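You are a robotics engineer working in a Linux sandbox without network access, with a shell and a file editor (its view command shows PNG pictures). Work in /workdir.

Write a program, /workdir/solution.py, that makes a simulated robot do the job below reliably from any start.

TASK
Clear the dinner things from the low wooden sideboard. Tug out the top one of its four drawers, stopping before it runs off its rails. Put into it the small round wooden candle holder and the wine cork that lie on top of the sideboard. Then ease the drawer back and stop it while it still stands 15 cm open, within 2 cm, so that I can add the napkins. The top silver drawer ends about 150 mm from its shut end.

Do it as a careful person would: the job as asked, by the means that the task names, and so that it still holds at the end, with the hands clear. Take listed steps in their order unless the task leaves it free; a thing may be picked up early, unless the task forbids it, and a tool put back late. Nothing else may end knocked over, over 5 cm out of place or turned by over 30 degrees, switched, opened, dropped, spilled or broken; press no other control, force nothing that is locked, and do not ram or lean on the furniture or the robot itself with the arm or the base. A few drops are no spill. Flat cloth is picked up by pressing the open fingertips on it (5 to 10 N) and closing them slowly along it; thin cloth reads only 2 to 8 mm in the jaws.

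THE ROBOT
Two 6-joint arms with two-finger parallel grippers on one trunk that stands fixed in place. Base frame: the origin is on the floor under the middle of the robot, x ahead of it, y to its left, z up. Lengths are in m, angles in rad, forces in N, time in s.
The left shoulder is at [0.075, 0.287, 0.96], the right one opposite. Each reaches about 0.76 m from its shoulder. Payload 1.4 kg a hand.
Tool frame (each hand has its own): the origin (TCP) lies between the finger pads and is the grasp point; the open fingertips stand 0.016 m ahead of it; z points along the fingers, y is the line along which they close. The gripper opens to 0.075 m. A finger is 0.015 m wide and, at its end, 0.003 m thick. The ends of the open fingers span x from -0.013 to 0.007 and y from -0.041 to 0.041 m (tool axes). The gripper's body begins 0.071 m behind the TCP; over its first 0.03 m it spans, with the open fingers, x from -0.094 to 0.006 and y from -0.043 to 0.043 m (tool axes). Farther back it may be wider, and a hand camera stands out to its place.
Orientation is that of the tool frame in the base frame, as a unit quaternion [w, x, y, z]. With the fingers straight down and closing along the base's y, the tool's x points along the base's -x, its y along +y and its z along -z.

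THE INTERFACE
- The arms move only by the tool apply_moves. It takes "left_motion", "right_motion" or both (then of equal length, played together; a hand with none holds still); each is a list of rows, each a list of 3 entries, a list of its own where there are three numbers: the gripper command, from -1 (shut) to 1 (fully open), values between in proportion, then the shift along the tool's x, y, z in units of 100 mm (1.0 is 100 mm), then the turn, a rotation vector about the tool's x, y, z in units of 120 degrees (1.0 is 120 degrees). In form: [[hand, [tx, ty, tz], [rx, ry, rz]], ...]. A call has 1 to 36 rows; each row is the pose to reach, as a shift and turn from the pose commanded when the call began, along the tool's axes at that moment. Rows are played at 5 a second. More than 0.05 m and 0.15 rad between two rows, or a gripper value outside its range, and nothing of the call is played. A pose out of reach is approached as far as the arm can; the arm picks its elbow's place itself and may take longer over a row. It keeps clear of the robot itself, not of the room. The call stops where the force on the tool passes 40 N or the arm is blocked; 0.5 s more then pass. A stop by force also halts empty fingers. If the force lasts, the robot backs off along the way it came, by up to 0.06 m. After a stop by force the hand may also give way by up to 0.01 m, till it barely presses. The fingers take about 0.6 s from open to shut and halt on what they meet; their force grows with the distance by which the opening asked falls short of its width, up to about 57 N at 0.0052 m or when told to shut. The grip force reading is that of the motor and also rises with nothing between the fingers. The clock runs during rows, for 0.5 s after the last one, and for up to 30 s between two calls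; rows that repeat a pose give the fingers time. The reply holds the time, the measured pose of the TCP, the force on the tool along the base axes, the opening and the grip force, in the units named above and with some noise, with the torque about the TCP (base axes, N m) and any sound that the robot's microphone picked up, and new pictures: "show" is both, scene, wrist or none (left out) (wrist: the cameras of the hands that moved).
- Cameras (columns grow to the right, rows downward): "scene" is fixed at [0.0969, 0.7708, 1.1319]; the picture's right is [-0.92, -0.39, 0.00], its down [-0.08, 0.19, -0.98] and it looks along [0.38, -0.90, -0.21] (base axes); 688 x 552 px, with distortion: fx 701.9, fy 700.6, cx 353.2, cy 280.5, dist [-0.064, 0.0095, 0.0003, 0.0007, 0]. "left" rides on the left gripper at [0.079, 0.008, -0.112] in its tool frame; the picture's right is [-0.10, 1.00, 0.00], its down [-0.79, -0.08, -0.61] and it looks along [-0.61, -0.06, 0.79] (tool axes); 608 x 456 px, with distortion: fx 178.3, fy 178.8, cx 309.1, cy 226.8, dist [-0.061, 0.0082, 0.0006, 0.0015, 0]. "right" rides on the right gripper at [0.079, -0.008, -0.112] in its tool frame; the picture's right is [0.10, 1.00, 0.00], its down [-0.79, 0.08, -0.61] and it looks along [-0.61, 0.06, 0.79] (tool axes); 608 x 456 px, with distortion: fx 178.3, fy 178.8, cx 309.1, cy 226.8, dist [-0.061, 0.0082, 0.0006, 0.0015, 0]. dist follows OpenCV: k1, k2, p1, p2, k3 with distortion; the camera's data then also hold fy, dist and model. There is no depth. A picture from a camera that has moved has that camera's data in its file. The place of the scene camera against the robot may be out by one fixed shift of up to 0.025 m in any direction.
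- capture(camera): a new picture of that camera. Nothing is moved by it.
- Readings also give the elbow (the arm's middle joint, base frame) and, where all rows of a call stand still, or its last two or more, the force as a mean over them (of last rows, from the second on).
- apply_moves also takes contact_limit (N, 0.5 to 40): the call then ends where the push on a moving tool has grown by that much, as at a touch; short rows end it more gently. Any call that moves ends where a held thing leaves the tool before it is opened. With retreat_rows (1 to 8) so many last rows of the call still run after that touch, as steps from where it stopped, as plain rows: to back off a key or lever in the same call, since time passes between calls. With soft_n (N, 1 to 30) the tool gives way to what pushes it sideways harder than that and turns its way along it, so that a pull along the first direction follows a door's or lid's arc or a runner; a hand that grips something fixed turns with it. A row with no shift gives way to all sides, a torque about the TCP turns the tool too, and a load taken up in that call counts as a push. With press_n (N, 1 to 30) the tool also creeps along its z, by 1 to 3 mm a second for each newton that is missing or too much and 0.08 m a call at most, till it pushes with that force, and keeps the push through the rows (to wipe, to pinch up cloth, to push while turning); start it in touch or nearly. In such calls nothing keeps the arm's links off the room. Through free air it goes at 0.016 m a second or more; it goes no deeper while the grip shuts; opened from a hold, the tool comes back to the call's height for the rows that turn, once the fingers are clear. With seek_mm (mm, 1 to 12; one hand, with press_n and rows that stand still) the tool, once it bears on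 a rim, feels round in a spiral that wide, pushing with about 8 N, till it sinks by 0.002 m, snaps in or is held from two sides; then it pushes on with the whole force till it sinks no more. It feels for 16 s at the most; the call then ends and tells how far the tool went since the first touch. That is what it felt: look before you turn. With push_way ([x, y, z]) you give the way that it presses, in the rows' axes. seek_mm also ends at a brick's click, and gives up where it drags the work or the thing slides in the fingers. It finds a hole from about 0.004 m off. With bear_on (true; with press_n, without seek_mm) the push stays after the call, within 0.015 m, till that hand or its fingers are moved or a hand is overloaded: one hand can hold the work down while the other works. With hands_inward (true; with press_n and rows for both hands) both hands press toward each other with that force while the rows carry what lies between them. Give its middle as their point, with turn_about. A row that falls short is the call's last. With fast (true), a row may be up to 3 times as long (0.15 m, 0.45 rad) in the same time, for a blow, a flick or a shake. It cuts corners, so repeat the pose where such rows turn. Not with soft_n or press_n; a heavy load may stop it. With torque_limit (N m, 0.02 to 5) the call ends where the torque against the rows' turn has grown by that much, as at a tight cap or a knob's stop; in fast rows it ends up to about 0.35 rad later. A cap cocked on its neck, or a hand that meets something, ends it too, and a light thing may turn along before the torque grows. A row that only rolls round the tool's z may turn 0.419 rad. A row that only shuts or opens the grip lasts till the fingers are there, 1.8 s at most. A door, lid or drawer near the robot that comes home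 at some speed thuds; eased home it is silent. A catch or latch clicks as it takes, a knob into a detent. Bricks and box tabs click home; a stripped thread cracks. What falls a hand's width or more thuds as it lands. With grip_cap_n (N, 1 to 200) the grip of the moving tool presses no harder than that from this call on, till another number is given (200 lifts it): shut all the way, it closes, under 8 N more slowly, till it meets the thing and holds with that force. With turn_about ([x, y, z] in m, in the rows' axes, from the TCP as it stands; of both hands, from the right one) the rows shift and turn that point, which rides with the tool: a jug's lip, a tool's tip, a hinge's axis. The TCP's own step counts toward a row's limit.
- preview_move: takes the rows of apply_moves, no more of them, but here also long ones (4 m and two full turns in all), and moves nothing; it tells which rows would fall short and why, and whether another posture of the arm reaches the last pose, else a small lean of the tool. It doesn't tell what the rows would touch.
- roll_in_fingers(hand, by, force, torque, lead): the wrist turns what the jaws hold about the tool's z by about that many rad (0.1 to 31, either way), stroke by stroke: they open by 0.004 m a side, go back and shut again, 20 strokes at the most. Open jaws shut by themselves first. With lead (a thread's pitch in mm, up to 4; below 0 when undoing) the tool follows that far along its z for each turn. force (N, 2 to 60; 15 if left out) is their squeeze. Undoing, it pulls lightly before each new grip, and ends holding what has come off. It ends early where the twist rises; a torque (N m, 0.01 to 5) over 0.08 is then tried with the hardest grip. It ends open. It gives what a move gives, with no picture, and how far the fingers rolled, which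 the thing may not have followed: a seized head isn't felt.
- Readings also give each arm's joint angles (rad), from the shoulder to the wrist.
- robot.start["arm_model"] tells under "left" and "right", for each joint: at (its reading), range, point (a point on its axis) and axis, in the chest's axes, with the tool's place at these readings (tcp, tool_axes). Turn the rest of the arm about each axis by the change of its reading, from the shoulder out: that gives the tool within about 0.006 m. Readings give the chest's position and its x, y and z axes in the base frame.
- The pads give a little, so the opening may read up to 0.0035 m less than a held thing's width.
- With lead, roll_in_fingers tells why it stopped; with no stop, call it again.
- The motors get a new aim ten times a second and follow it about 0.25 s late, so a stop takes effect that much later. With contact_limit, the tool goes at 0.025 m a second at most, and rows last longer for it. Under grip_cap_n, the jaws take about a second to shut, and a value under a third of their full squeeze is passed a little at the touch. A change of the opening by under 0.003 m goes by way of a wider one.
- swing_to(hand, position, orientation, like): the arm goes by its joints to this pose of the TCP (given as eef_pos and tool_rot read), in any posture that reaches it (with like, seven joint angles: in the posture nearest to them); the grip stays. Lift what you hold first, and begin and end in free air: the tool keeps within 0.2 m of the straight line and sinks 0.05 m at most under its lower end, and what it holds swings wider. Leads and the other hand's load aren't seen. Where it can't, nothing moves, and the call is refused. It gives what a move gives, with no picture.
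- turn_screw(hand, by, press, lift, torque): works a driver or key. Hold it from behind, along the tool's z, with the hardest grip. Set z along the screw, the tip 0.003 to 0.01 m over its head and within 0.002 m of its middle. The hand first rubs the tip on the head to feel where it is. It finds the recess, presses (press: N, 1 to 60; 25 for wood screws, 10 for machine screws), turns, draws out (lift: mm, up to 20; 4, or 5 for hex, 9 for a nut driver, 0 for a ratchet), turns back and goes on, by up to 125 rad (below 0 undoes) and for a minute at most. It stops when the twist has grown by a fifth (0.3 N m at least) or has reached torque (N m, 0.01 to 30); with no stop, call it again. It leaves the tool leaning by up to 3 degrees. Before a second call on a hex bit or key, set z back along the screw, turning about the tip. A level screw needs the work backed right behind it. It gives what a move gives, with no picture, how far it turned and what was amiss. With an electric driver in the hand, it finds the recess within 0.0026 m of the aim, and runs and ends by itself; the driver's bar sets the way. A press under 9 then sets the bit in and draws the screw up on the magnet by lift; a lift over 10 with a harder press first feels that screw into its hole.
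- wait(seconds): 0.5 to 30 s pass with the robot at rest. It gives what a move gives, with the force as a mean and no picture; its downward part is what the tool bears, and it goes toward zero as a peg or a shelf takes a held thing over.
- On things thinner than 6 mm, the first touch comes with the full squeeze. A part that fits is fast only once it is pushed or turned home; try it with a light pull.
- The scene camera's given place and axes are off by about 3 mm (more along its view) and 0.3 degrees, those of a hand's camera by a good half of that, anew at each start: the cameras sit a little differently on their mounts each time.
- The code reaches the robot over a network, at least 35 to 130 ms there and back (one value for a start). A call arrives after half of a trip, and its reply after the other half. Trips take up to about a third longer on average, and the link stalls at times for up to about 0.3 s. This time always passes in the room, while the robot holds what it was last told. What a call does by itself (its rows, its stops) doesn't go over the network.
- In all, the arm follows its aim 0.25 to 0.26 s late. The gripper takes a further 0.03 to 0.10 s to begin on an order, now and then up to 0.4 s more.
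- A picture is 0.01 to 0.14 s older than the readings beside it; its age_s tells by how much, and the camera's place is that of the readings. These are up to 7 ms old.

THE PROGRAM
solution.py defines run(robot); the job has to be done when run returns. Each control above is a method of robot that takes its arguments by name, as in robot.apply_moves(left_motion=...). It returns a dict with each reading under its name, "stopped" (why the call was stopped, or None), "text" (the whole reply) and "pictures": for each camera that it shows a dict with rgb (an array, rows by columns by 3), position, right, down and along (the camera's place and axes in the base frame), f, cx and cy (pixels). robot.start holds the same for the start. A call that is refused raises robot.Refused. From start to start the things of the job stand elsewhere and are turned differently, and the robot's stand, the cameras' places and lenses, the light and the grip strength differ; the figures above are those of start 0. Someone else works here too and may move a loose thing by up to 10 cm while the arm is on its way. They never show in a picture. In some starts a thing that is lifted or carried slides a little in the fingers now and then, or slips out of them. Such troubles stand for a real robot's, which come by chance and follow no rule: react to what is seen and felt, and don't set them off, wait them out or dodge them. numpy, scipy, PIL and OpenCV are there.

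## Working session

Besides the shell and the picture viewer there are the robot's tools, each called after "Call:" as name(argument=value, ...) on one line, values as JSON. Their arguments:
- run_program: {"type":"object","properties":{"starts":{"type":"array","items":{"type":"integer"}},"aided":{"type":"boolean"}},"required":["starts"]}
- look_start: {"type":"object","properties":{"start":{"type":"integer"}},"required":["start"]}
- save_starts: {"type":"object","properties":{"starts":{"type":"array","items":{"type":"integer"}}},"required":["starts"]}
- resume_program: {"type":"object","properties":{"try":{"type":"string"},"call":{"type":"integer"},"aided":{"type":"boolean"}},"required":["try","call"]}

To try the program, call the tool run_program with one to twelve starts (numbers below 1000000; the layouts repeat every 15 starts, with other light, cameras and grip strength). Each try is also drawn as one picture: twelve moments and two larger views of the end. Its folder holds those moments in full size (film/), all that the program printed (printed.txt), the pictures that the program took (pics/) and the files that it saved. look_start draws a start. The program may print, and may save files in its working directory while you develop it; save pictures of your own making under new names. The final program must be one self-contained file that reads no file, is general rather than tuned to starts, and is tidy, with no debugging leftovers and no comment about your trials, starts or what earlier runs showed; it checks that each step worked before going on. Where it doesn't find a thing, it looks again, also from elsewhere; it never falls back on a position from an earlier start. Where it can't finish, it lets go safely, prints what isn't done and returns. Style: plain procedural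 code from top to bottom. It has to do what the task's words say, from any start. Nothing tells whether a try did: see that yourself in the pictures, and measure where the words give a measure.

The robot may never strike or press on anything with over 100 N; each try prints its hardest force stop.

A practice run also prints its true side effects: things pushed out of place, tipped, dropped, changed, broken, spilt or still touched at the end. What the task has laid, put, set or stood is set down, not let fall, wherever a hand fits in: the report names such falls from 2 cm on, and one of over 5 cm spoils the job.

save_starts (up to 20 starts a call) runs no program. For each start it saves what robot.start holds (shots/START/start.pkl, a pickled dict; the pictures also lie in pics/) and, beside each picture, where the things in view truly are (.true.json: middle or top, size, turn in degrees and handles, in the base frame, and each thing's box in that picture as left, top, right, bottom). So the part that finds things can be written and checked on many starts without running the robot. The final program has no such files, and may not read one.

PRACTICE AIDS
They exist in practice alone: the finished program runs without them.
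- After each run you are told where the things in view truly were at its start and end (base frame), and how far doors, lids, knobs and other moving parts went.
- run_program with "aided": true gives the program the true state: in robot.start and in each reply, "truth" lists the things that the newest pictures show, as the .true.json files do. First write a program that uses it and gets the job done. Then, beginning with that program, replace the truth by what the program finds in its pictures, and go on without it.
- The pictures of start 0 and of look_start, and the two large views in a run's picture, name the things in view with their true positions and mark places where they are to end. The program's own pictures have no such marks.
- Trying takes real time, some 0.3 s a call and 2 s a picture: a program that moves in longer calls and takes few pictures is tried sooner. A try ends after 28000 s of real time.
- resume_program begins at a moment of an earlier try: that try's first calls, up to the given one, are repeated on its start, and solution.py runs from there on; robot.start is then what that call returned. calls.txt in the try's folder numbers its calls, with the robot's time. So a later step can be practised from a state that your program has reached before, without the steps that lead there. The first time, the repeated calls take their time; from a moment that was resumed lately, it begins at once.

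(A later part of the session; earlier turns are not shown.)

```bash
    return edge * np.sqrt(tone) * inside.all(1)


def find_thing(view, thing, spots, ground):
    """The best sighting of the thing near these (x, y) spots on a surface at about this height."""
    best = {"score": 0.0}
    for lying in ([False, True] if thing["may_lie"] else [False]):
        rise = thing["radius"] if lying else thing["height"] / 2

        def axes_of(tries):
            turn = tries[:, 3:]
            return np.cos(turn) * X + np.sin(turn) * Y if lying else np.ones_like(turn) * Z

        def score(tries, slack=0.0):
            odds = (0.85 if lying else 1) / (1 + 0.03 * ((tries[:, 2] - rise - ground) / 0.006) ** 2)
            return odds * thing_score(view, thing, tries[:, :3], axes_of(tries), slack)

        middles = np.concatenate([np.c_[spots, np.full(len(spots), ground + rise + off)]
                                  for off in span(0.012, 0.004)])
        tones, inside = sample(view, middles[:, None] + 0.006 * np.array([Y, -Y, Z, -Z]))
        likely = middles[np.argsort(-(likeness(tones, thing) * inside).mean(1))[:1500 if lying else 6000]]
        turns = np.radians(np.arange(0, 180, 20)) if lying else [0]
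        tries = np.concatenate([np.c_[likely, np.full(len(likely), turn)] for turn in turns])
        values = score(tries, 0.003)
        rays = unit(tries[:, :3] - view["eye"])
        for _ in range(3):
            index = np.argmax(values)
            along = rays[index]
            side = unit(np.cross(Z, along))
            steps = np.zeros((4, 4))
            steps[:3, :3] = 0.012 * along, 0.0025 * side, 0.0025 * np.cross(along, side)
            steps[3, 3] = 0.2
            fit, value = climb(score, tries[index], steps if lying else steps[:3])
            if value > best["score"]:
                best = {"score": value, "foot": fit[:3] - rise * Z, "lying": lying,
                        "axis": axes_of(fit[None])[0]}
            values[np.linalg.norm(np.cross(tries[:, :3] - view["eye"], along), axis=1) < 0.012] = 0
    return best


def clutter_at(view, spots, radius):
    """How much of a disc at each spot on the drawer's pale floor is covered by something."""
    disc = grid(span(1.2, 0.15), span(1.2, 0.1), [0])
    weight = np.maximum(1.25 - np.linalg.norm(disc, axis=1), 0)
    tones, inside = sample(view, spots[:, None] + radius * disc)
    mark = tones[..., 2] - tones[..., 0]
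    bare = np.percentile(mark[inside], 40) if inside.any() else 0
    return np.where(inside, np.clip((mark - bare) / 0.2, 0, 1), 0.5) @ weight / weight.sum()


# ---------------------------------------------------------------- moving

def pose(job, hand):
    reply = job["reply"]
    w, x, y, z = reply[hand + "_tool_rot"]
    return job["room"] @ reply[hand + "_eef_pos"], job["room"] @ Rotation.from_quat([x, y, z, w]).as_matrix()


def opening(job, hand):
    return job["reply"][hand + "_gripper_width"]


def shoulder(job, hand):
    """Where the arm's upright first axis meets the height of its shoulder."""
    return job["room"] @ [0.06, 0.3 * SIDE[hand], 0.96]


def stretch(job, hand, tcp, axes):
    """The distance from shoulder to wrist that this pose (or each of these poses) takes."""
    axes = job["skew"][hand].T @ axes
    fingers = axes[..., 2]
    joint = tcp - 0.1666 * fingers - 0.044 * axes[..., 0] - shoulder(job, hand)
    outward = unit(joint * (X + Y))
    link = unit((fingers * outward).sum(-1, keepdims=True) * outward + fingers * Z)
    return np.linalg.norm(joint - 0.074 * link - 0.02 * outward, axis=-1)


def move(job, paths, step=0.035, rest=1):
    """Lead each hand through its list of (place, tool axes); False if the robot stopped early."""
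    tracks = {hand: [job["aim"][hand]] for hand in paths}
    for leg in zip(*paths.values()):
        changes = []
        for hand, (place, axes) in zip(paths, leg):
            excess = max(stretch(job, hand, place, axes) - ARM_LENGTH, 0)
            place = place - 1.1 * excess * unit((place - shoulder(job, hand)) * (X + Y))
            start, start_axes = tracks[hand][-1]
            turn = Rotation.from_matrix(start_axes.T @ job["skew"][hand].T @ axes).as_rotvec()
            changes.append((hand, start, start_axes, place - start, turn))
        count = 1 + int(max(max(np.linalg.norm(shift) / step, np.linalg.norm(turn) / 0.14)
                            for _, _, _, shift, turn in changes))
        for hand, start, start_axes, shift, turn in changes:
            tracks[hand] += [(start + shift * part, start_axes @ Rotation.from_rotvec(turn * part).as_matrix())
                             for part in np.arange(1, count + 1) / count]
    tracks = {hand: track[1:] + track[-1:] * rest for hand, track in tracks.items()}
    for first in range(0, max(map(len, tracks.values())), 36):
        motions = {}
        for hand, track in tracks.items():
            start, start_axes = job["aim"][hand]
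            grip = float(np.clip(2 * job["jaws"][hand] / FULL_OPENING - 1, -1, 1))
            motions[hand + "_motion"] = [
                [grip, (start_axes.T @ (place - start) / 0.1).tolist(),
                 (Rotation.from_matrix(start_axes.T @ axes).as_rotvec(degrees=True) / 120).tolist()]
                for place, axes in track[first:first + 36]]
        job["reply"] = job["robot"].apply_moves(**motions)
        for hand, track in tracks.items():
            job["aim"][hand] = pose(job, hand) if job["reply"]["stopped"] else track[first:first + 36][-1]
            trace_move(job, hand)
        if job["reply"]["stopped"]:
            return False
    return True


def nudge(job, hand, place, axes, step=0.012):
    """Move so that the reading, not the command, ends at this place."""
    trail = np.clip(job["aim"][hand][0] - pose(job, hand)[0], -0.015, 0.015)
    return move(job, {hand: [(place + trail, axes)]}, step, rest=2)


def shift(job, hand, by, step=0.02, rest=1):
    place, axes = job["aim"][hand]
    return move(job, {hand: [(place + by, job["skew"][hand] @ axes)]}, step, rest)


def set_jaws(job, hand, width):
    job["jaws"][hand] = width
    shift(job, hand, np.zeros(3), rest=4)


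def look(job, hand):
    job["reply"] = {**job["reply"], **job["robot"].capture(camera=hand)}
    view = squared_view(job["reply"]["pictures"][hand], job["room"], pose(job, hand)[0])
    job["skew"][hand] = view["skew"]
    trace_look(job, hand, view)
    return view


def rest_pose(job, hand, heading=-5, tilt=22):
    side = SIDE[hand]
    return job["room"] @ [0.3, 0.26 * side, 1.04], job["room"] @ attitude(heading * side, tilt)


def go_to_rest(job, *hands):
    """Up first, then back to where a hand is clear of everything and sees the drawers."""
    paths = {}
    for hand in hands:
        place, axes = job["aim"][hand]
        if np.linalg.norm(place - rest_pose(job, hand)[0]) > 0.01:
            lifted = place + max(BAR_HEIGHT + TOP_Z + 0.09 - place[2], 0) * Z
            paths[hand] = [(lifted, job["skew"][hand] @ axes), rest_pose(job, hand)]
    if paths and not move(job, paths):
        raise GiveUp("a hand was blocked on its way back")


def other(hand):
    return "left" if hand == "right" else "right"


# ---------------------------------------------------------------- the drawer

def find_sideboard(job):
    """Find the shut top bar from afar with both hands, then once more from close by."""
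    job["jaws"] = {hand: 0.004 for hand in SIDE}
    for heading, tilt in ((-5, 22), (-20, 35), (15, 30)):
        move(job, {hand: [rest_pose(job, hand, heading, tilt)] for hand in SIDE})
        bars = {hand: find_bar(look(job, hand), np.array([0.58, 0, BAR_HEIGHT]), (0.26, 0.35, 0), True)
                for hand in SIDE}
        if all(bar is not None for bar in bars.values()) and np.linalg.norm(bars["left"] - bars["right"]) < 0.06:
            break
    else:
        raise GiveUp("the top drawer's handle was not found")
    job["bar_from_rest"] = bars
    job["bar"] = dict(bars)
    move(job, {hand: [survey_pose(job, hand)] for hand in SIDE})
    for hand in SIDE:
        bar = find_bar(look(job, hand), bars[hand], (0.04, 0.03, 0.036), True)
        if bar is not None:
            job["bar"][hand] = bar


def bar_attitude(job, hand, bar):
    """The fingers slant in under the top's edge, and stand upright near the robot's bench."""
    ahead = (job["room"].T @ bar)[0]
    return attitude(0, np.interp(ahead, [NEAREST_BAR_X, 0.45], [2, 45]), 90 * SIDE[hand])


def bar_jaws(job, bar):
    return np.interp((job["room"].T @ bar)[0], [NEAREST_BAR_X, 0.35], [0.03, 0.04])


def holds_bar(job, hand):
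    return 0.006 < opening(job, hand) < 0.018


def let_go_of_bar(job, hand):
    place, axes = pose(job, hand)
    axes = job["skew"][hand] @ axes
    move(job, {hand: [(place, axes)]}, 0.005)
    set_jaws(job, hand, bar_jaws(job, place))
    move(job, {hand: [(place - 0.03 * axes[:, 2], axes)]}, 0.01, rest=0)
    move(job, {hand: [(place - 0.12 * axes[:, 2], axes)]})


def grip_bar(job, hand):
    """Take hold of the top bar, wherever the drawer now stands."""
    go_to_rest(job, other(hand))
    for distance in (0.06, 0.09, 0.05, 0.12):
        bar = job["bar"][hand] - job["open"] * X
        axes = bar_attitude(job, hand, bar)
        job["jaws"][hand] = bar_jaws(job, bar)
        before = bar - distance * axes[:, 2]
        above = before + (BAR_HEIGHT + TOP_Z + 0.09 - before[2]) * Z - 0.05 * axes[0, 2] * X
        if not move(job, {hand: [(above, axes), (before - 0.03 * axes[:, 2], axes), (before, axes)]}):
            continue
        shut = job["open"] < 0.01
        bar = find_bar(look(job, hand), bar, (0.036, 0.03, 0.028 if shut else 0), shut)
        if bar is None:
            continue
        if nudge(job, hand, bar - 0.025 * axes[:, 2], axes) and nudge(job, hand, bar, axes, 0.008):
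            set_jaws(job, hand, 0)
            if holds_bar(job, hand):
                return
        let_go_of_bar(job, hand)
    raise GiveUp("the top drawer's handle could not be gripped")


def slide_drawer(job, goal):
    """Grip the bar, slide the drawer till it stands this far open, and let go."""
    hand = "left" if (job["room"].T @ sum(job["bar"].values()))[1] > -0.04 else "right"
    for _ in range(3):
        grip_bar(job, hand)
        if job["open"] < 0.01:
            job["shut_x"] = pose(job, hand)[0][0]
        start, start_open = pose(job, hand)[0], job["open"]
        end = start + (start_open - goal) * X
        places = np.linspace(start, end, 5)[1:]
        free = move(job, {hand: [(place, bar_attitude(job, hand, place)) for place in places]}, 0.011, rest=2)
        for _ in range(3):
            short = end[0] - pose(job, hand)[0][0]
            if free and holds_bar(job, hand) and 0.003 < abs(short) < 0.03:
                free = shift(job, hand, short * X, 0.004, rest=2)
        held = holds_bar(job, hand)
        job["open"] = start_open + start[0] - pose(job, hand)[0][0]
        trace("open by reading", job["open"], held)
        let_go_of_bar(job, hand)
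        if not held:
            measure_drawer(job)
        if abs(job["open"] - goal) < 0.02:
            return
    raise GiveUp("the drawer does not slide to %.0f mm" % (1000 * goal))


def measure_drawer(job):
    """See how far the drawer stands open, from where the shut bar was first seen."""
    go_to_rest(job, *SIDE)
    job["jaws"] = {hand: 0.004 for hand in SIDE}
    for tilt in (22, 8):
        move(job, {hand: [rest_pose(job, hand, tilt=tilt)] for hand in SIDE}, rest=3)
        found = []
        for hand, shut_bar in job["bar_from_rest"].items():
            bar = find_bar(look(job, hand), shut_bar - 0.15 * X, (0.17, 0.02, 0), False)
            if bar is not None:
                found.append(shut_bar[0] - bar[0])
        trace("open by sight", found)
        if found and np.ptp(found) < 0.03:
            job["open"] = max(float(np.mean(found)), 0)
            return
    raise GiveUp("the drawer's handle is no longer to be seen")


def open_drawer(job):
    ahead = (job["room"].T @ job["bar"]["left"])[0]
    slide_drawer(job, min(WIDE_OPEN, ahead - NEAREST_BAR_X))


def ease_drawer_back(job):
    for _ in range(3):
        slide_drawer(job, FINAL_OPEN)
        measure_drawer(job)
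        if abs(job["open"] - FINAL_OPEN) < 0.011:
            return
    raise GiveUp("the drawer stands %.0f mm open" % (1000 * job["open"]))


# ---------------------------------------------------------------- picking up

def survey_pose(job, hand, forward=0.0, heading=-10):
    bar = job["bar"][hand]
    place = np.array([bar[0] - 0.01 + forward, bar[1] / 2 + 0.15 * SIDE[hand], BAR_HEIGHT + TOP_Z + 0.125])
    return place, attitude(heading * SIDE[hand], 42)


def survey(job, names):
    """Look over the top with both hands and note where these things stand, from the shut bar."""
    spots = grid(np.arange(TOP_EDGE_X, 0.42, 0.005), np.arange(-0.32, 0.45, 0.005))
    for name in names:
        job["on_top"].pop(name, None)
    for forward, heading in ((0, -10), (0.06, 10), (-0.05, -25)):
        job["jaws"] = {hand: 0.004 for hand in SIDE}
        move(job, {hand: [survey_pose(job, hand, forward, heading)] for hand in SIDE})
        for hand, bar in job["bar"].items():
            view = look(job, hand)
            for name in names:
                seen = find_thing(view, THINGS[name], bar[:2] + spots, bar[2] + TOP_Z)
                trace_seen(job, "survey " + hand, name, seen)
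                if seen["score"] > job["on_top"].get(name, {"score": SEEN})["score"]:
                    job["on_top"][name] = dict(seen, foot=seen["foot"] - bar)
        if all(name in job["on_top"] for name in names):
            return


def plan_grasp(job, hand, name, seen, near=None):
    """The cheapest grasp that the arm reaches with the fingers and the hand camera clear.

    Far things take a flat hand, whose camera then hangs low: over the top or before its edge.
    """
    thing, foot, side = THINGS[name], seen["foot"], SIDE[hand]
    outward = foot - shoulder(job, hand)
    top = 2 * thing["radius"] if seen["lying"] else thing["height"]
    tip_heights = [0.008] if seen["lying"] else np.arange(0.009, top - 0.008, 0.004)
    swing, tilt, roll, tip_height, past = grid(
        span(50 if seen["lying"] else 25, 5), np.arange(36, 82, 2), span(20 if top > 0.03 else 5, 5),
        tip_heights, [0.008, 0.011, 0.014]).T
    heading = np.degrees(np.arctan2(outward[1], outward[0])) + swing
    axes = attitude(heading, tilt, roll)
    forward = unit(axes[:, :, 2] * (X + Y))
    tcp = foot + past[:, None] * forward + tip_height[:, None] * Z - FINGERTIP * axes[:, :, 2]

    corners = grid([-1, 0, 1], [-1, 1], [-1, 0, 1]) @ [[0.79, 0, 0.61], Y, [-0.61, 0, 0.79]]
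    camera = tcp[:, None] + ([0.086, 0.009 * side, -0.122] + 0.011 * corners) @ axes.transpose(0, 2, 1)
    camera_room = np.maximum(job["bar"][hand][0] + TOP_EDGE_X - camera[..., 0], camera[..., 2] - foot[2]).min(1)
    finger_room = tip_height - 0.006 * np.abs(axes[:, 2, 0]) - 0.04 * np.abs(axes[:, 2, 1])
    spare = ARM_LENGTH - stretch(job, hand, tcp, axes)

    def lack(value, enough, least):
        return 10 * (np.maximum(enough - value, 0) / (enough - least)) ** 2 + 100 * (value < least)

    cost = (((tilt - 44) / 15) ** 2 + (swing / 20) ** 2 + (roll / 10) ** 2 + ((tip_height - 0.011) / 0.012) ** 2
            + lack(past, 0.014, 0.005) + lack(camera_room, 0.018, 0.003) + lack(finger_room, 0.003, 0.001)
            + lack(spare, 0.008, -0.004) + 100 * (spare < 0))
    width = np.full(len(cost), 2 * thing["radius"])
    if seen["lying"]:
        askew = np.degrees(np.arccos(np.abs(forward @ seen["axis"])))
        cost += (np.minimum(askew, 1.5 * (90 - askew)) / 8) ** 2
        width[askew > 54] = thing["height"]
    for other_name, neighbour in job["on_top"].items():
        if other_name != name:
            offset = job["bar"][hand] + neighbour["foot"] - foot
            along, across = forward @ offset, np.abs(np.cross(forward, offset)[:, 2])
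            from_fingers = np.hypot(np.maximum(np.abs(along + 0.015) - 0.03, 0), np.maximum(across - 0.045, 0))
            from_lane = np.hypot(np.maximum(along, 0), np.maximum(across - 0.025, 0))
            cost += lack(np.minimum(from_fingers, from_lane) - THINGS[other_name]["radius"], 0.015, -0.002)
    if near is not None:
        cost += ((axes - near) ** 2).sum((1, 2)) / 0.02
    best = np.argmin(cost)
    trace("plan", hand, name, "cost %.1f swing %d tilt %d roll %d tip %.3f past %.3f cam %.3f spare %.3f" % tuple(a[best] for a in (cost, swing, tilt, roll, tip_height, past, camera_room, spare)))
    return {"cost": cost[best], "hand": hand, "name": name, "tcp": tcp[best], "axes": axes[best],
            "forward": forward[best], "foot": foot, "tilt": tilt[best], "width": width[best]}


def choose_grasp(job, name):
    seen = job["on_top"][name]
    plans = [plan_grasp(job, hand, name, dict(seen, foot=bar + seen["foot"])) for hand, bar in job["bar"].items()]
    return min(plans, key=lambda plan: plan["cost"])


def look_again(job, grasp):
    """Where the thing is now, as the reaching hand sees it; None if it has gone from its place."""
    hand, name = grasp["hand"], grasp["name"]
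    spots = grasp["foot"][:2] + grid(span(0.13, 0.004), span(0.13, 0.004))
    seen = find_thing(look(job, hand), THINGS[name], spots, grasp["foot"][2])
    trace_seen(job, "close " + hand, name, seen)
    if seen["score"] < SEEN:
        del job["on_top"][name]
        return None
    fell_over = seen["lying"] != job["on_top"][name]["lying"]
    job["on_top"][name] = dict(seen, foot=seen["foot"] - job["bar"][hand])
    return None if fell_over or np.linalg.norm(seen["foot"] - grasp["foot"]) > 0.028 else seen


def pick_up(job, grasp):
    """Close in on the thing look by look and grip it; the grasp as made, or None."""
    hand, name = grasp["hand"], grasp["name"]
    go_to_rest(job, other(hand))
    job["jaws"][hand] = FULL_OPENING
    way_in = [(grasp["tcp"] - back * grasp["forward"] + up * Z, grasp["axes"])
              for back, up in ((0.1, 0.1), (0.045, 0.035))]
    seen = move(job, {hand: way_in}, 0.03) and look_again(job, grasp)
    if seen:
        grasp = plan_grasp(job, hand, name, seen, grasp["axes"])
        almost = grasp["tcp"] - 0.012 * grasp["forward"] + 0.008 * Z
        seen = nudge(job, hand, almost, grasp["axes"]) and look_again(job, grasp)
    if seen:
        grasp = plan_grasp(job, hand, name, seen, grasp["axes"])
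        for _ in range(3):
            off = grasp["tcp"] - pose(job, hand)[0]
            if np.linalg.norm(off) < 0.003 or not nudge(job, hand, grasp["tcp"], grasp["axes"], 0.008):
                break
        set_jaws(job, hand, 0)
        if abs(opening(job, hand) - grasp["width"]) < 0.007:
            place, axes = pose(job, hand)
            return dict(grasp, tcp=place, axes=job["skew"][hand] @ axes)
        set_jaws(job, hand, FULL_OPENING)
    shift(job, hand, 0.1 * Z - 0.04 * grasp["forward"], 0.025)
    return None


# ---------------------------------------------------------------- putting in

def holds_thing(job, hand):
    return opening(job, hand) > 0.012


def spot_costs(job, hand, spots, forward):
    """A cost for each spot where the hand would crowd the drawer's wall or what was put in before."""
    spots = spots - job["bar"][hand]
    cost = 10.0 * (np.abs(spots[:, 1] - 0.16 * forward[1]) > DRAWER_HALF - 0.015)
    for foot in job["in_drawer"].values():
        offset = (foot - spots) * (X + Y)
        along = np.clip(offset @ forward, -0.16, 0)
        cost += 10 * np.maximum(1 - np.linalg.norm(offset - along[:, None] * forward, axis=1) / 0.055, 0)
    return cost


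def lower_till_it_stands(job, hand, depth):
    """Go down in small steps till the hand no longer follows; False if nothing is met."""
    step, stalled = 0.005, 0
    for _ in range(int(depth / step)):
        before = pose(job, hand)[0][2]
        if not shift(job, hand, -step * Z, 0.003) or not holds_thing(job, hand):
            return True
        stalled = stalled + 1 if before - pose(job, hand)[0][2] < 0.35 * step else 0
        if stalled == 2:
            shift(job, hand, 1.5 * step * Z, 0.004, rest=0)
            return True
    return False


def put_in(job, grasp):
    """Carry the gripped thing low over the top, down into the drawer, and set it on a bare spot."""
    hand, bar = grasp["hand"], job["bar"][grasp["hand"]]
    axes = attitude(-68 * SIDE[hand], float(np.clip(grasp["tilt"] - 12, min(grasp["tilt"], 44), 52)))
    forward = unit(axes[:, 2] * (X + Y))
    to_tcp = axes @ grasp["axes"].T @ (grasp["tcp"] - grasp["foot"])
    middle = bar + [(DRAWER_FRONT_X - job["open"] + TOP_EDGE_X) / 2, 0, DRAWER_FLOOR_Z]
    spots = middle + span(0.16, 0.005)[:, None] * Y
    wish = middle - 0.025 * SIDE[hand] * Y
    spot = spots[np.argmin(spot_costs(job, hand, spots, forward) + np.linalg.norm(spots - wish, axis=1))]

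    lifted = grasp["tcp"] + 0.022 * Z - 0.008 * grasp["forward"]
    to_edge = max(lifted[0] - bar[0] - TOP_EDGE_X, 0) / max(grasp["forward"][0], 0.5)
    over = spot + to_tcp + (TOP_Z - DRAWER_FLOOR_Z) * Z
    way = [(lifted, grasp["axes"]), (lifted - to_edge * grasp["forward"] + 0.005 * Z, grasp["axes"]),
           (over, axes), (spot + to_tcp + 0.04 * Z, axes)]
    if move(job, {hand: way}, 0.03) and holds_thing(job, hand):
        spots = spot + grid(span(0.008, 0.004), span(0.06, 0.002), [0])
        clutter = clutter_at(look(job, hand), spots, 0.022)
        spot = spots[np.argmin(clutter + spot_costs(job, hand, spots, forward) + np.linalg.norm(spots - spot, axis=1))]
        trace("spot", spot, "clutter", clutter.min(), clutter.max())
        if nudge(job, hand, spot + to_tcp + 0.025 * Z, axes) and nudge(job, hand, spot + to_tcp + 0.012 * Z, axes):
            if not lower_till_it_stands(job, hand, 0.06):
                raise GiveUp("the drawer's floor was not felt")
    place = pose(job, hand)[0]
    if holds_thing(job, hand):
        if place[2] - to_tcp[2] > middle[2] + 0.03:
            lower_till_it_stands(job, hand, 0.2)
        trace("release", place - to_tcp, "floor", middle[2])
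        set_jaws(job, hand, opening(job, hand) + 0.018)
    shift(job, hand, 0.05 * Z, 0.015)


def find_in_drawer(job, hand, name):
    """Look for the thing on the drawer's floor and note where it lies."""
    bar = job["bar"][hand]
    spots = bar[:2] + grid(np.arange(DRAWER_FRONT_X - job["open"], 0.1, 0.004), span(DRAWER_HALF, 0.004))
    seen = find_thing(look(job, hand), THINGS[name], spots, bar[2] + DRAWER_FLOOR_Z)
    trace_seen(job, "drawer " + hand, name, seen)
    if seen["score"] > 0.1:
        job["in_drawer"][name] = seen["foot"] - bar


def clear_the_top(job):
    for _ in range(10):
        left_over = [name for name in THINGS if name not in job["in_drawer"]]
        if any(name not in job["on_top"] for name in left_over):
            survey(job, left_over)
        grasps = [choose_grasp(job, name) for name in left_over if name in job["on_top"]]
        grasps = [grasp for grasp in grasps if grasp["cost"] < 100]
        if not grasps:
            return
        grasp = pick_up(job, grasps[0])
        if grasp:
            hand, name = grasp["hand"], grasp["name"]
            del job["on_top"][name]
            put_in(job, grasp)
            find_in_drawer(job, hand, name)
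            shift(job, hand, max(BAR_HEIGHT + TOP_Z + 0.1 - pose(job, hand)[0][2], 0) * Z, 0.03)


# ---------------------------------------------------------------- the job

def run(robot):
    job = {"robot": robot, "reply": robot.start, "room": room_axes(robot.start["pictures"]),
           "skew": {hand: np.eye(3) for hand in SIDE}, "open": 0.0, "on_top": {}, "in_drawer": {}}
    job["aim"] = {hand: pose(job, hand) for hand in SIDE}
    job["jaws"] = {hand: opening(job, hand) for hand in SIDE}
    try:
        find_sideboard(job)
        survey(job, list(THINGS))
        open_drawer(job)
        clear_the_top(job)
        ease_drawer_back(job)
        print("The top drawer stands %.0f mm open." % (1000 * job["open"]))
    except (GiveUp, robot.Refused) as trouble:
        print("Not done: the drawer is not left 150 mm open, because %s." % trouble)
    for name in THINGS:
        print(("The %s is in the drawer." if name in job["in_drawer"] else "Not done: the %s was not seen in the drawer.") % name)
E
cat > dbg.py <<'E'


import pickle, traceback
np.set_printoptions(precision=3, suppress=True, linewidth=200)
LINES, LOG = [], []
def trace(*a):
    LINES.append(" ".join(str(np.round(x, 3)) if isinstance(x, (float, np.ndarray, list)) else str(x) for x in a))
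def trace_move(job, hand):
    r = job["reply"]
    extra = [l for l in r["text"].split("\n") if not l.startswith(("t:", "left_", "right_", "chest")) and "joints allow" not in l]
    trace("  ", r["t"], hand[0], pose(job, hand)[0], "lag", ((pose(job, hand)[0] - job["aim"][hand][0]) * 1000).round().astype(int), "F", r[hand + "_contact_force"], "w", r[hand + "_gripper_width"], r["stopped"] or "", *extra)
def trace_look(job, hand, view):
    tag = traceback.extract_stack()[-3].name
    r = job["reply"]
    LOG.append(dict(tag=tag, hand=hand, reply={k: v for k, v in r.items()}, room=job["room"], bar=dict(job.get("bar", {})), open=job["open"]))
    trace("look", len(LOG) - 1, tag, hand, Rotation.from_matrix(view["skew"]).as_rotvec(degrees=True).round(1))
def trace_seen(job, tag, name, seen):
    T = [t for t in job["reply"].get("truth", []) if t["name"] == name]
    trace("seen", tag, name, seen["score"], seen.get("foot"), "lying %s" % seen["axis"] if seen.get("lying") else "", *(("true", T[0]["centre"], T[0].get("tilt")) if T else ()))
_run = run
def run(robot):
    LINES.clear(); LOG.clear()
    try:
        _run(robot)
    finally:
        open("log.txt", "w").write("\n".join(LINES) + "\n")
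        pickle.dump(LOG, open("log.pkl", "wb"))
E
cat > mk.sh <<'E'
cat main.py dbg.py > solution.py; cp solution.py dev.py
E
sh mk.sh
cat > t5.py <<'E'
from dev import *
import dev,glob,time
from t1 import views
R={}
for d,tag,h,r,T in views():
    if tag=='start':
        if h=='left':print(d,'yaw',Rotation.from_matrix(room_axes(r['pictures'])).as_rotvec(degrees=True)[2].round(1),end=' ')
        continue
    if tag!='park' and r[h+'_eef_pos'][0]<.4:continue
    v=squared_view(r['pictures'][h],np.eye(3),np.array(r[h+'_eef_pos']));H=np.array(T['top silver drawer']['handles'][0])
    if tag in('park','survey','handle'):
        t=time.time();b=find_bar(v,np.array([.58,0,.75]),(.26,.35,0),True) if tag=='park' else find_bar(v,H,(.04,.03,.036),True)
        R.setdefault(tag+' bar',[]).append(np.r_[(b-H)*1000,float(LINES[-1].split()[-1]),time.time()-t])
        if tag=='survey':R['b'+h]=b
    if tag in('park','handle'):continue
    b=R['b'+h]
    for n,th in THINGS.items():
        if tag!='survey' and n not in tag:continue
        c=np.array(T[n]['centre'])
        sp=b[:2]+grid(np.arange(TOP_EDGE_X, 0.42, 0.005), np.arange(-0.32, 0.45, 0.005)) if tag=='survey' else c[:2]+grid(span(.13,.004),span(.13,.004))
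        t=time.time();s=find_thing(v,th,sp,b[2]+TOP_Z);t=time.time()-t
        P=np.c_[sp,np.full(len(sp),s['foot'][2])]-v['eye'];ry=unit((s['foot']-v['eye'])*[1,1,0])
        f=find_thing(v,th,sp[np.abs(np.cross(P,ry)[:,2])>.035],b[2]+TOP_Z)
        R.setdefault(tag[:4]+n,[]).append(np.r_[(s['foot']-b+H-[c[0],c[1],.825])*1000,s['score'],f['score'],s['lying'],t])
print()
np.set_printoptions(precision=2)
for k,x in R.items():
    if k[0]!='b':x=np.array(x);print(k,'\n  mean',x.mean(0),'std',x.std(0)[:3],'\n  min',x.min(0),'max',x.max(0))
E
time python3 t5.py
```

```text
start0 yaw -0.3 start1 yaw 0.2 start11 yaw 0.2 start12 yaw 0.0 start13 yaw -0.1 start14 yaw 0.2 start2 yaw 0.0 start3 yaw 0.1 start4 yaw 0.7 start6 yaw -0.1 start7 yaw 0.1 start8 yaw 0.2 
park bar 
  mean [-1.48 -0.9   0.    0.49  0.11] std [3.91 3.53 0.  ] 
  min [-10.    -8.5    0.     0.42   0.1 ] max [6.4  9.4  0.   0.57 0.13]
handle bar 
  mean [ 4.1  -2.02 -1.76  0.58  0.04] std [16.04  6.53 10.86] 
  min [ -9.11 -22.4  -29.79   0.48   0.04] max [43.77  4.5  10.71  0.63  0.04]
survey bar 
  mean [-2.9   0.29  5.45  0.52  0.04] std [2.87 4.29 6.73] 
  min [-7.32 -8.5  -3.79  0.43  0.04] max [ 2.53 10.6  22.56  0.6   0.05]
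survcandle holder 
  mean [ -5.1  -41.16  -0.74   0.36   0.29   0.     0.1 ] std [16.58 99.41  1.62] 
  min [ -63.8  -344.62   -3.26    0.3     0.22    0.      0.1 ] max [24.8  21.6   3.88  0.49  0.38  0.    0.11]
survwine cork 
  mean [ 1.16 -1.44 -2.09  0.46  0.23  0.04  0.31] std [6.85 7.72 1.69] 
  min [ -9.   -11.06  -7.56   0.35   0.18   0.     0.29] max [24.51 31.72  0.84  0.52  0.31  1.    0.34]
far wine cork 
  mean [ 5.77 -2.32 -4.35  0.44  0.23  0.    0.26] std [4.85 3.8  1.81] 
  min [-1.4  -9.94 -6.7   0.36  0.19  0.    0.25] max [17.    4.32  0.34  0.57  0.28  0.    0.26]
nearwine cork 
  mean [ 5.42 -1.67 -3.2   0.5   0.22  0.    0.26] std [3.79 4.16 1.83] 
  min [-0.8  -8.52 -5.74  0.45  0.17  0.    0.25] max [11.69  5.93  1.38  0.61  0.3   0.    0.27]
far candle holder 
  mean [-3.5  -1.45 -2.82  0.34  0.2   0.    0.08] std [5.56 3.1  1.68] 
  min [-11.76  -5.08  -6.75   0.27   0.16   0.     0.07] max [ 5.4   3.94 -0.63  0.42  0.28  0.    0.08]
nearcandle holder 
  mean [ 2.17 -0.33 -4.46  0.43  0.2   0.    0.08] std [3.52 3.39 1.63] 
  min [-5.05 -6.31 -8.35  0.36  0.13  0.    0.07] max [ 6.86  5.52 -1.64  0.57  0.27  0.    0.09]
real	0m46.739s
user	0m53.642s
sys	0m2.081s
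```

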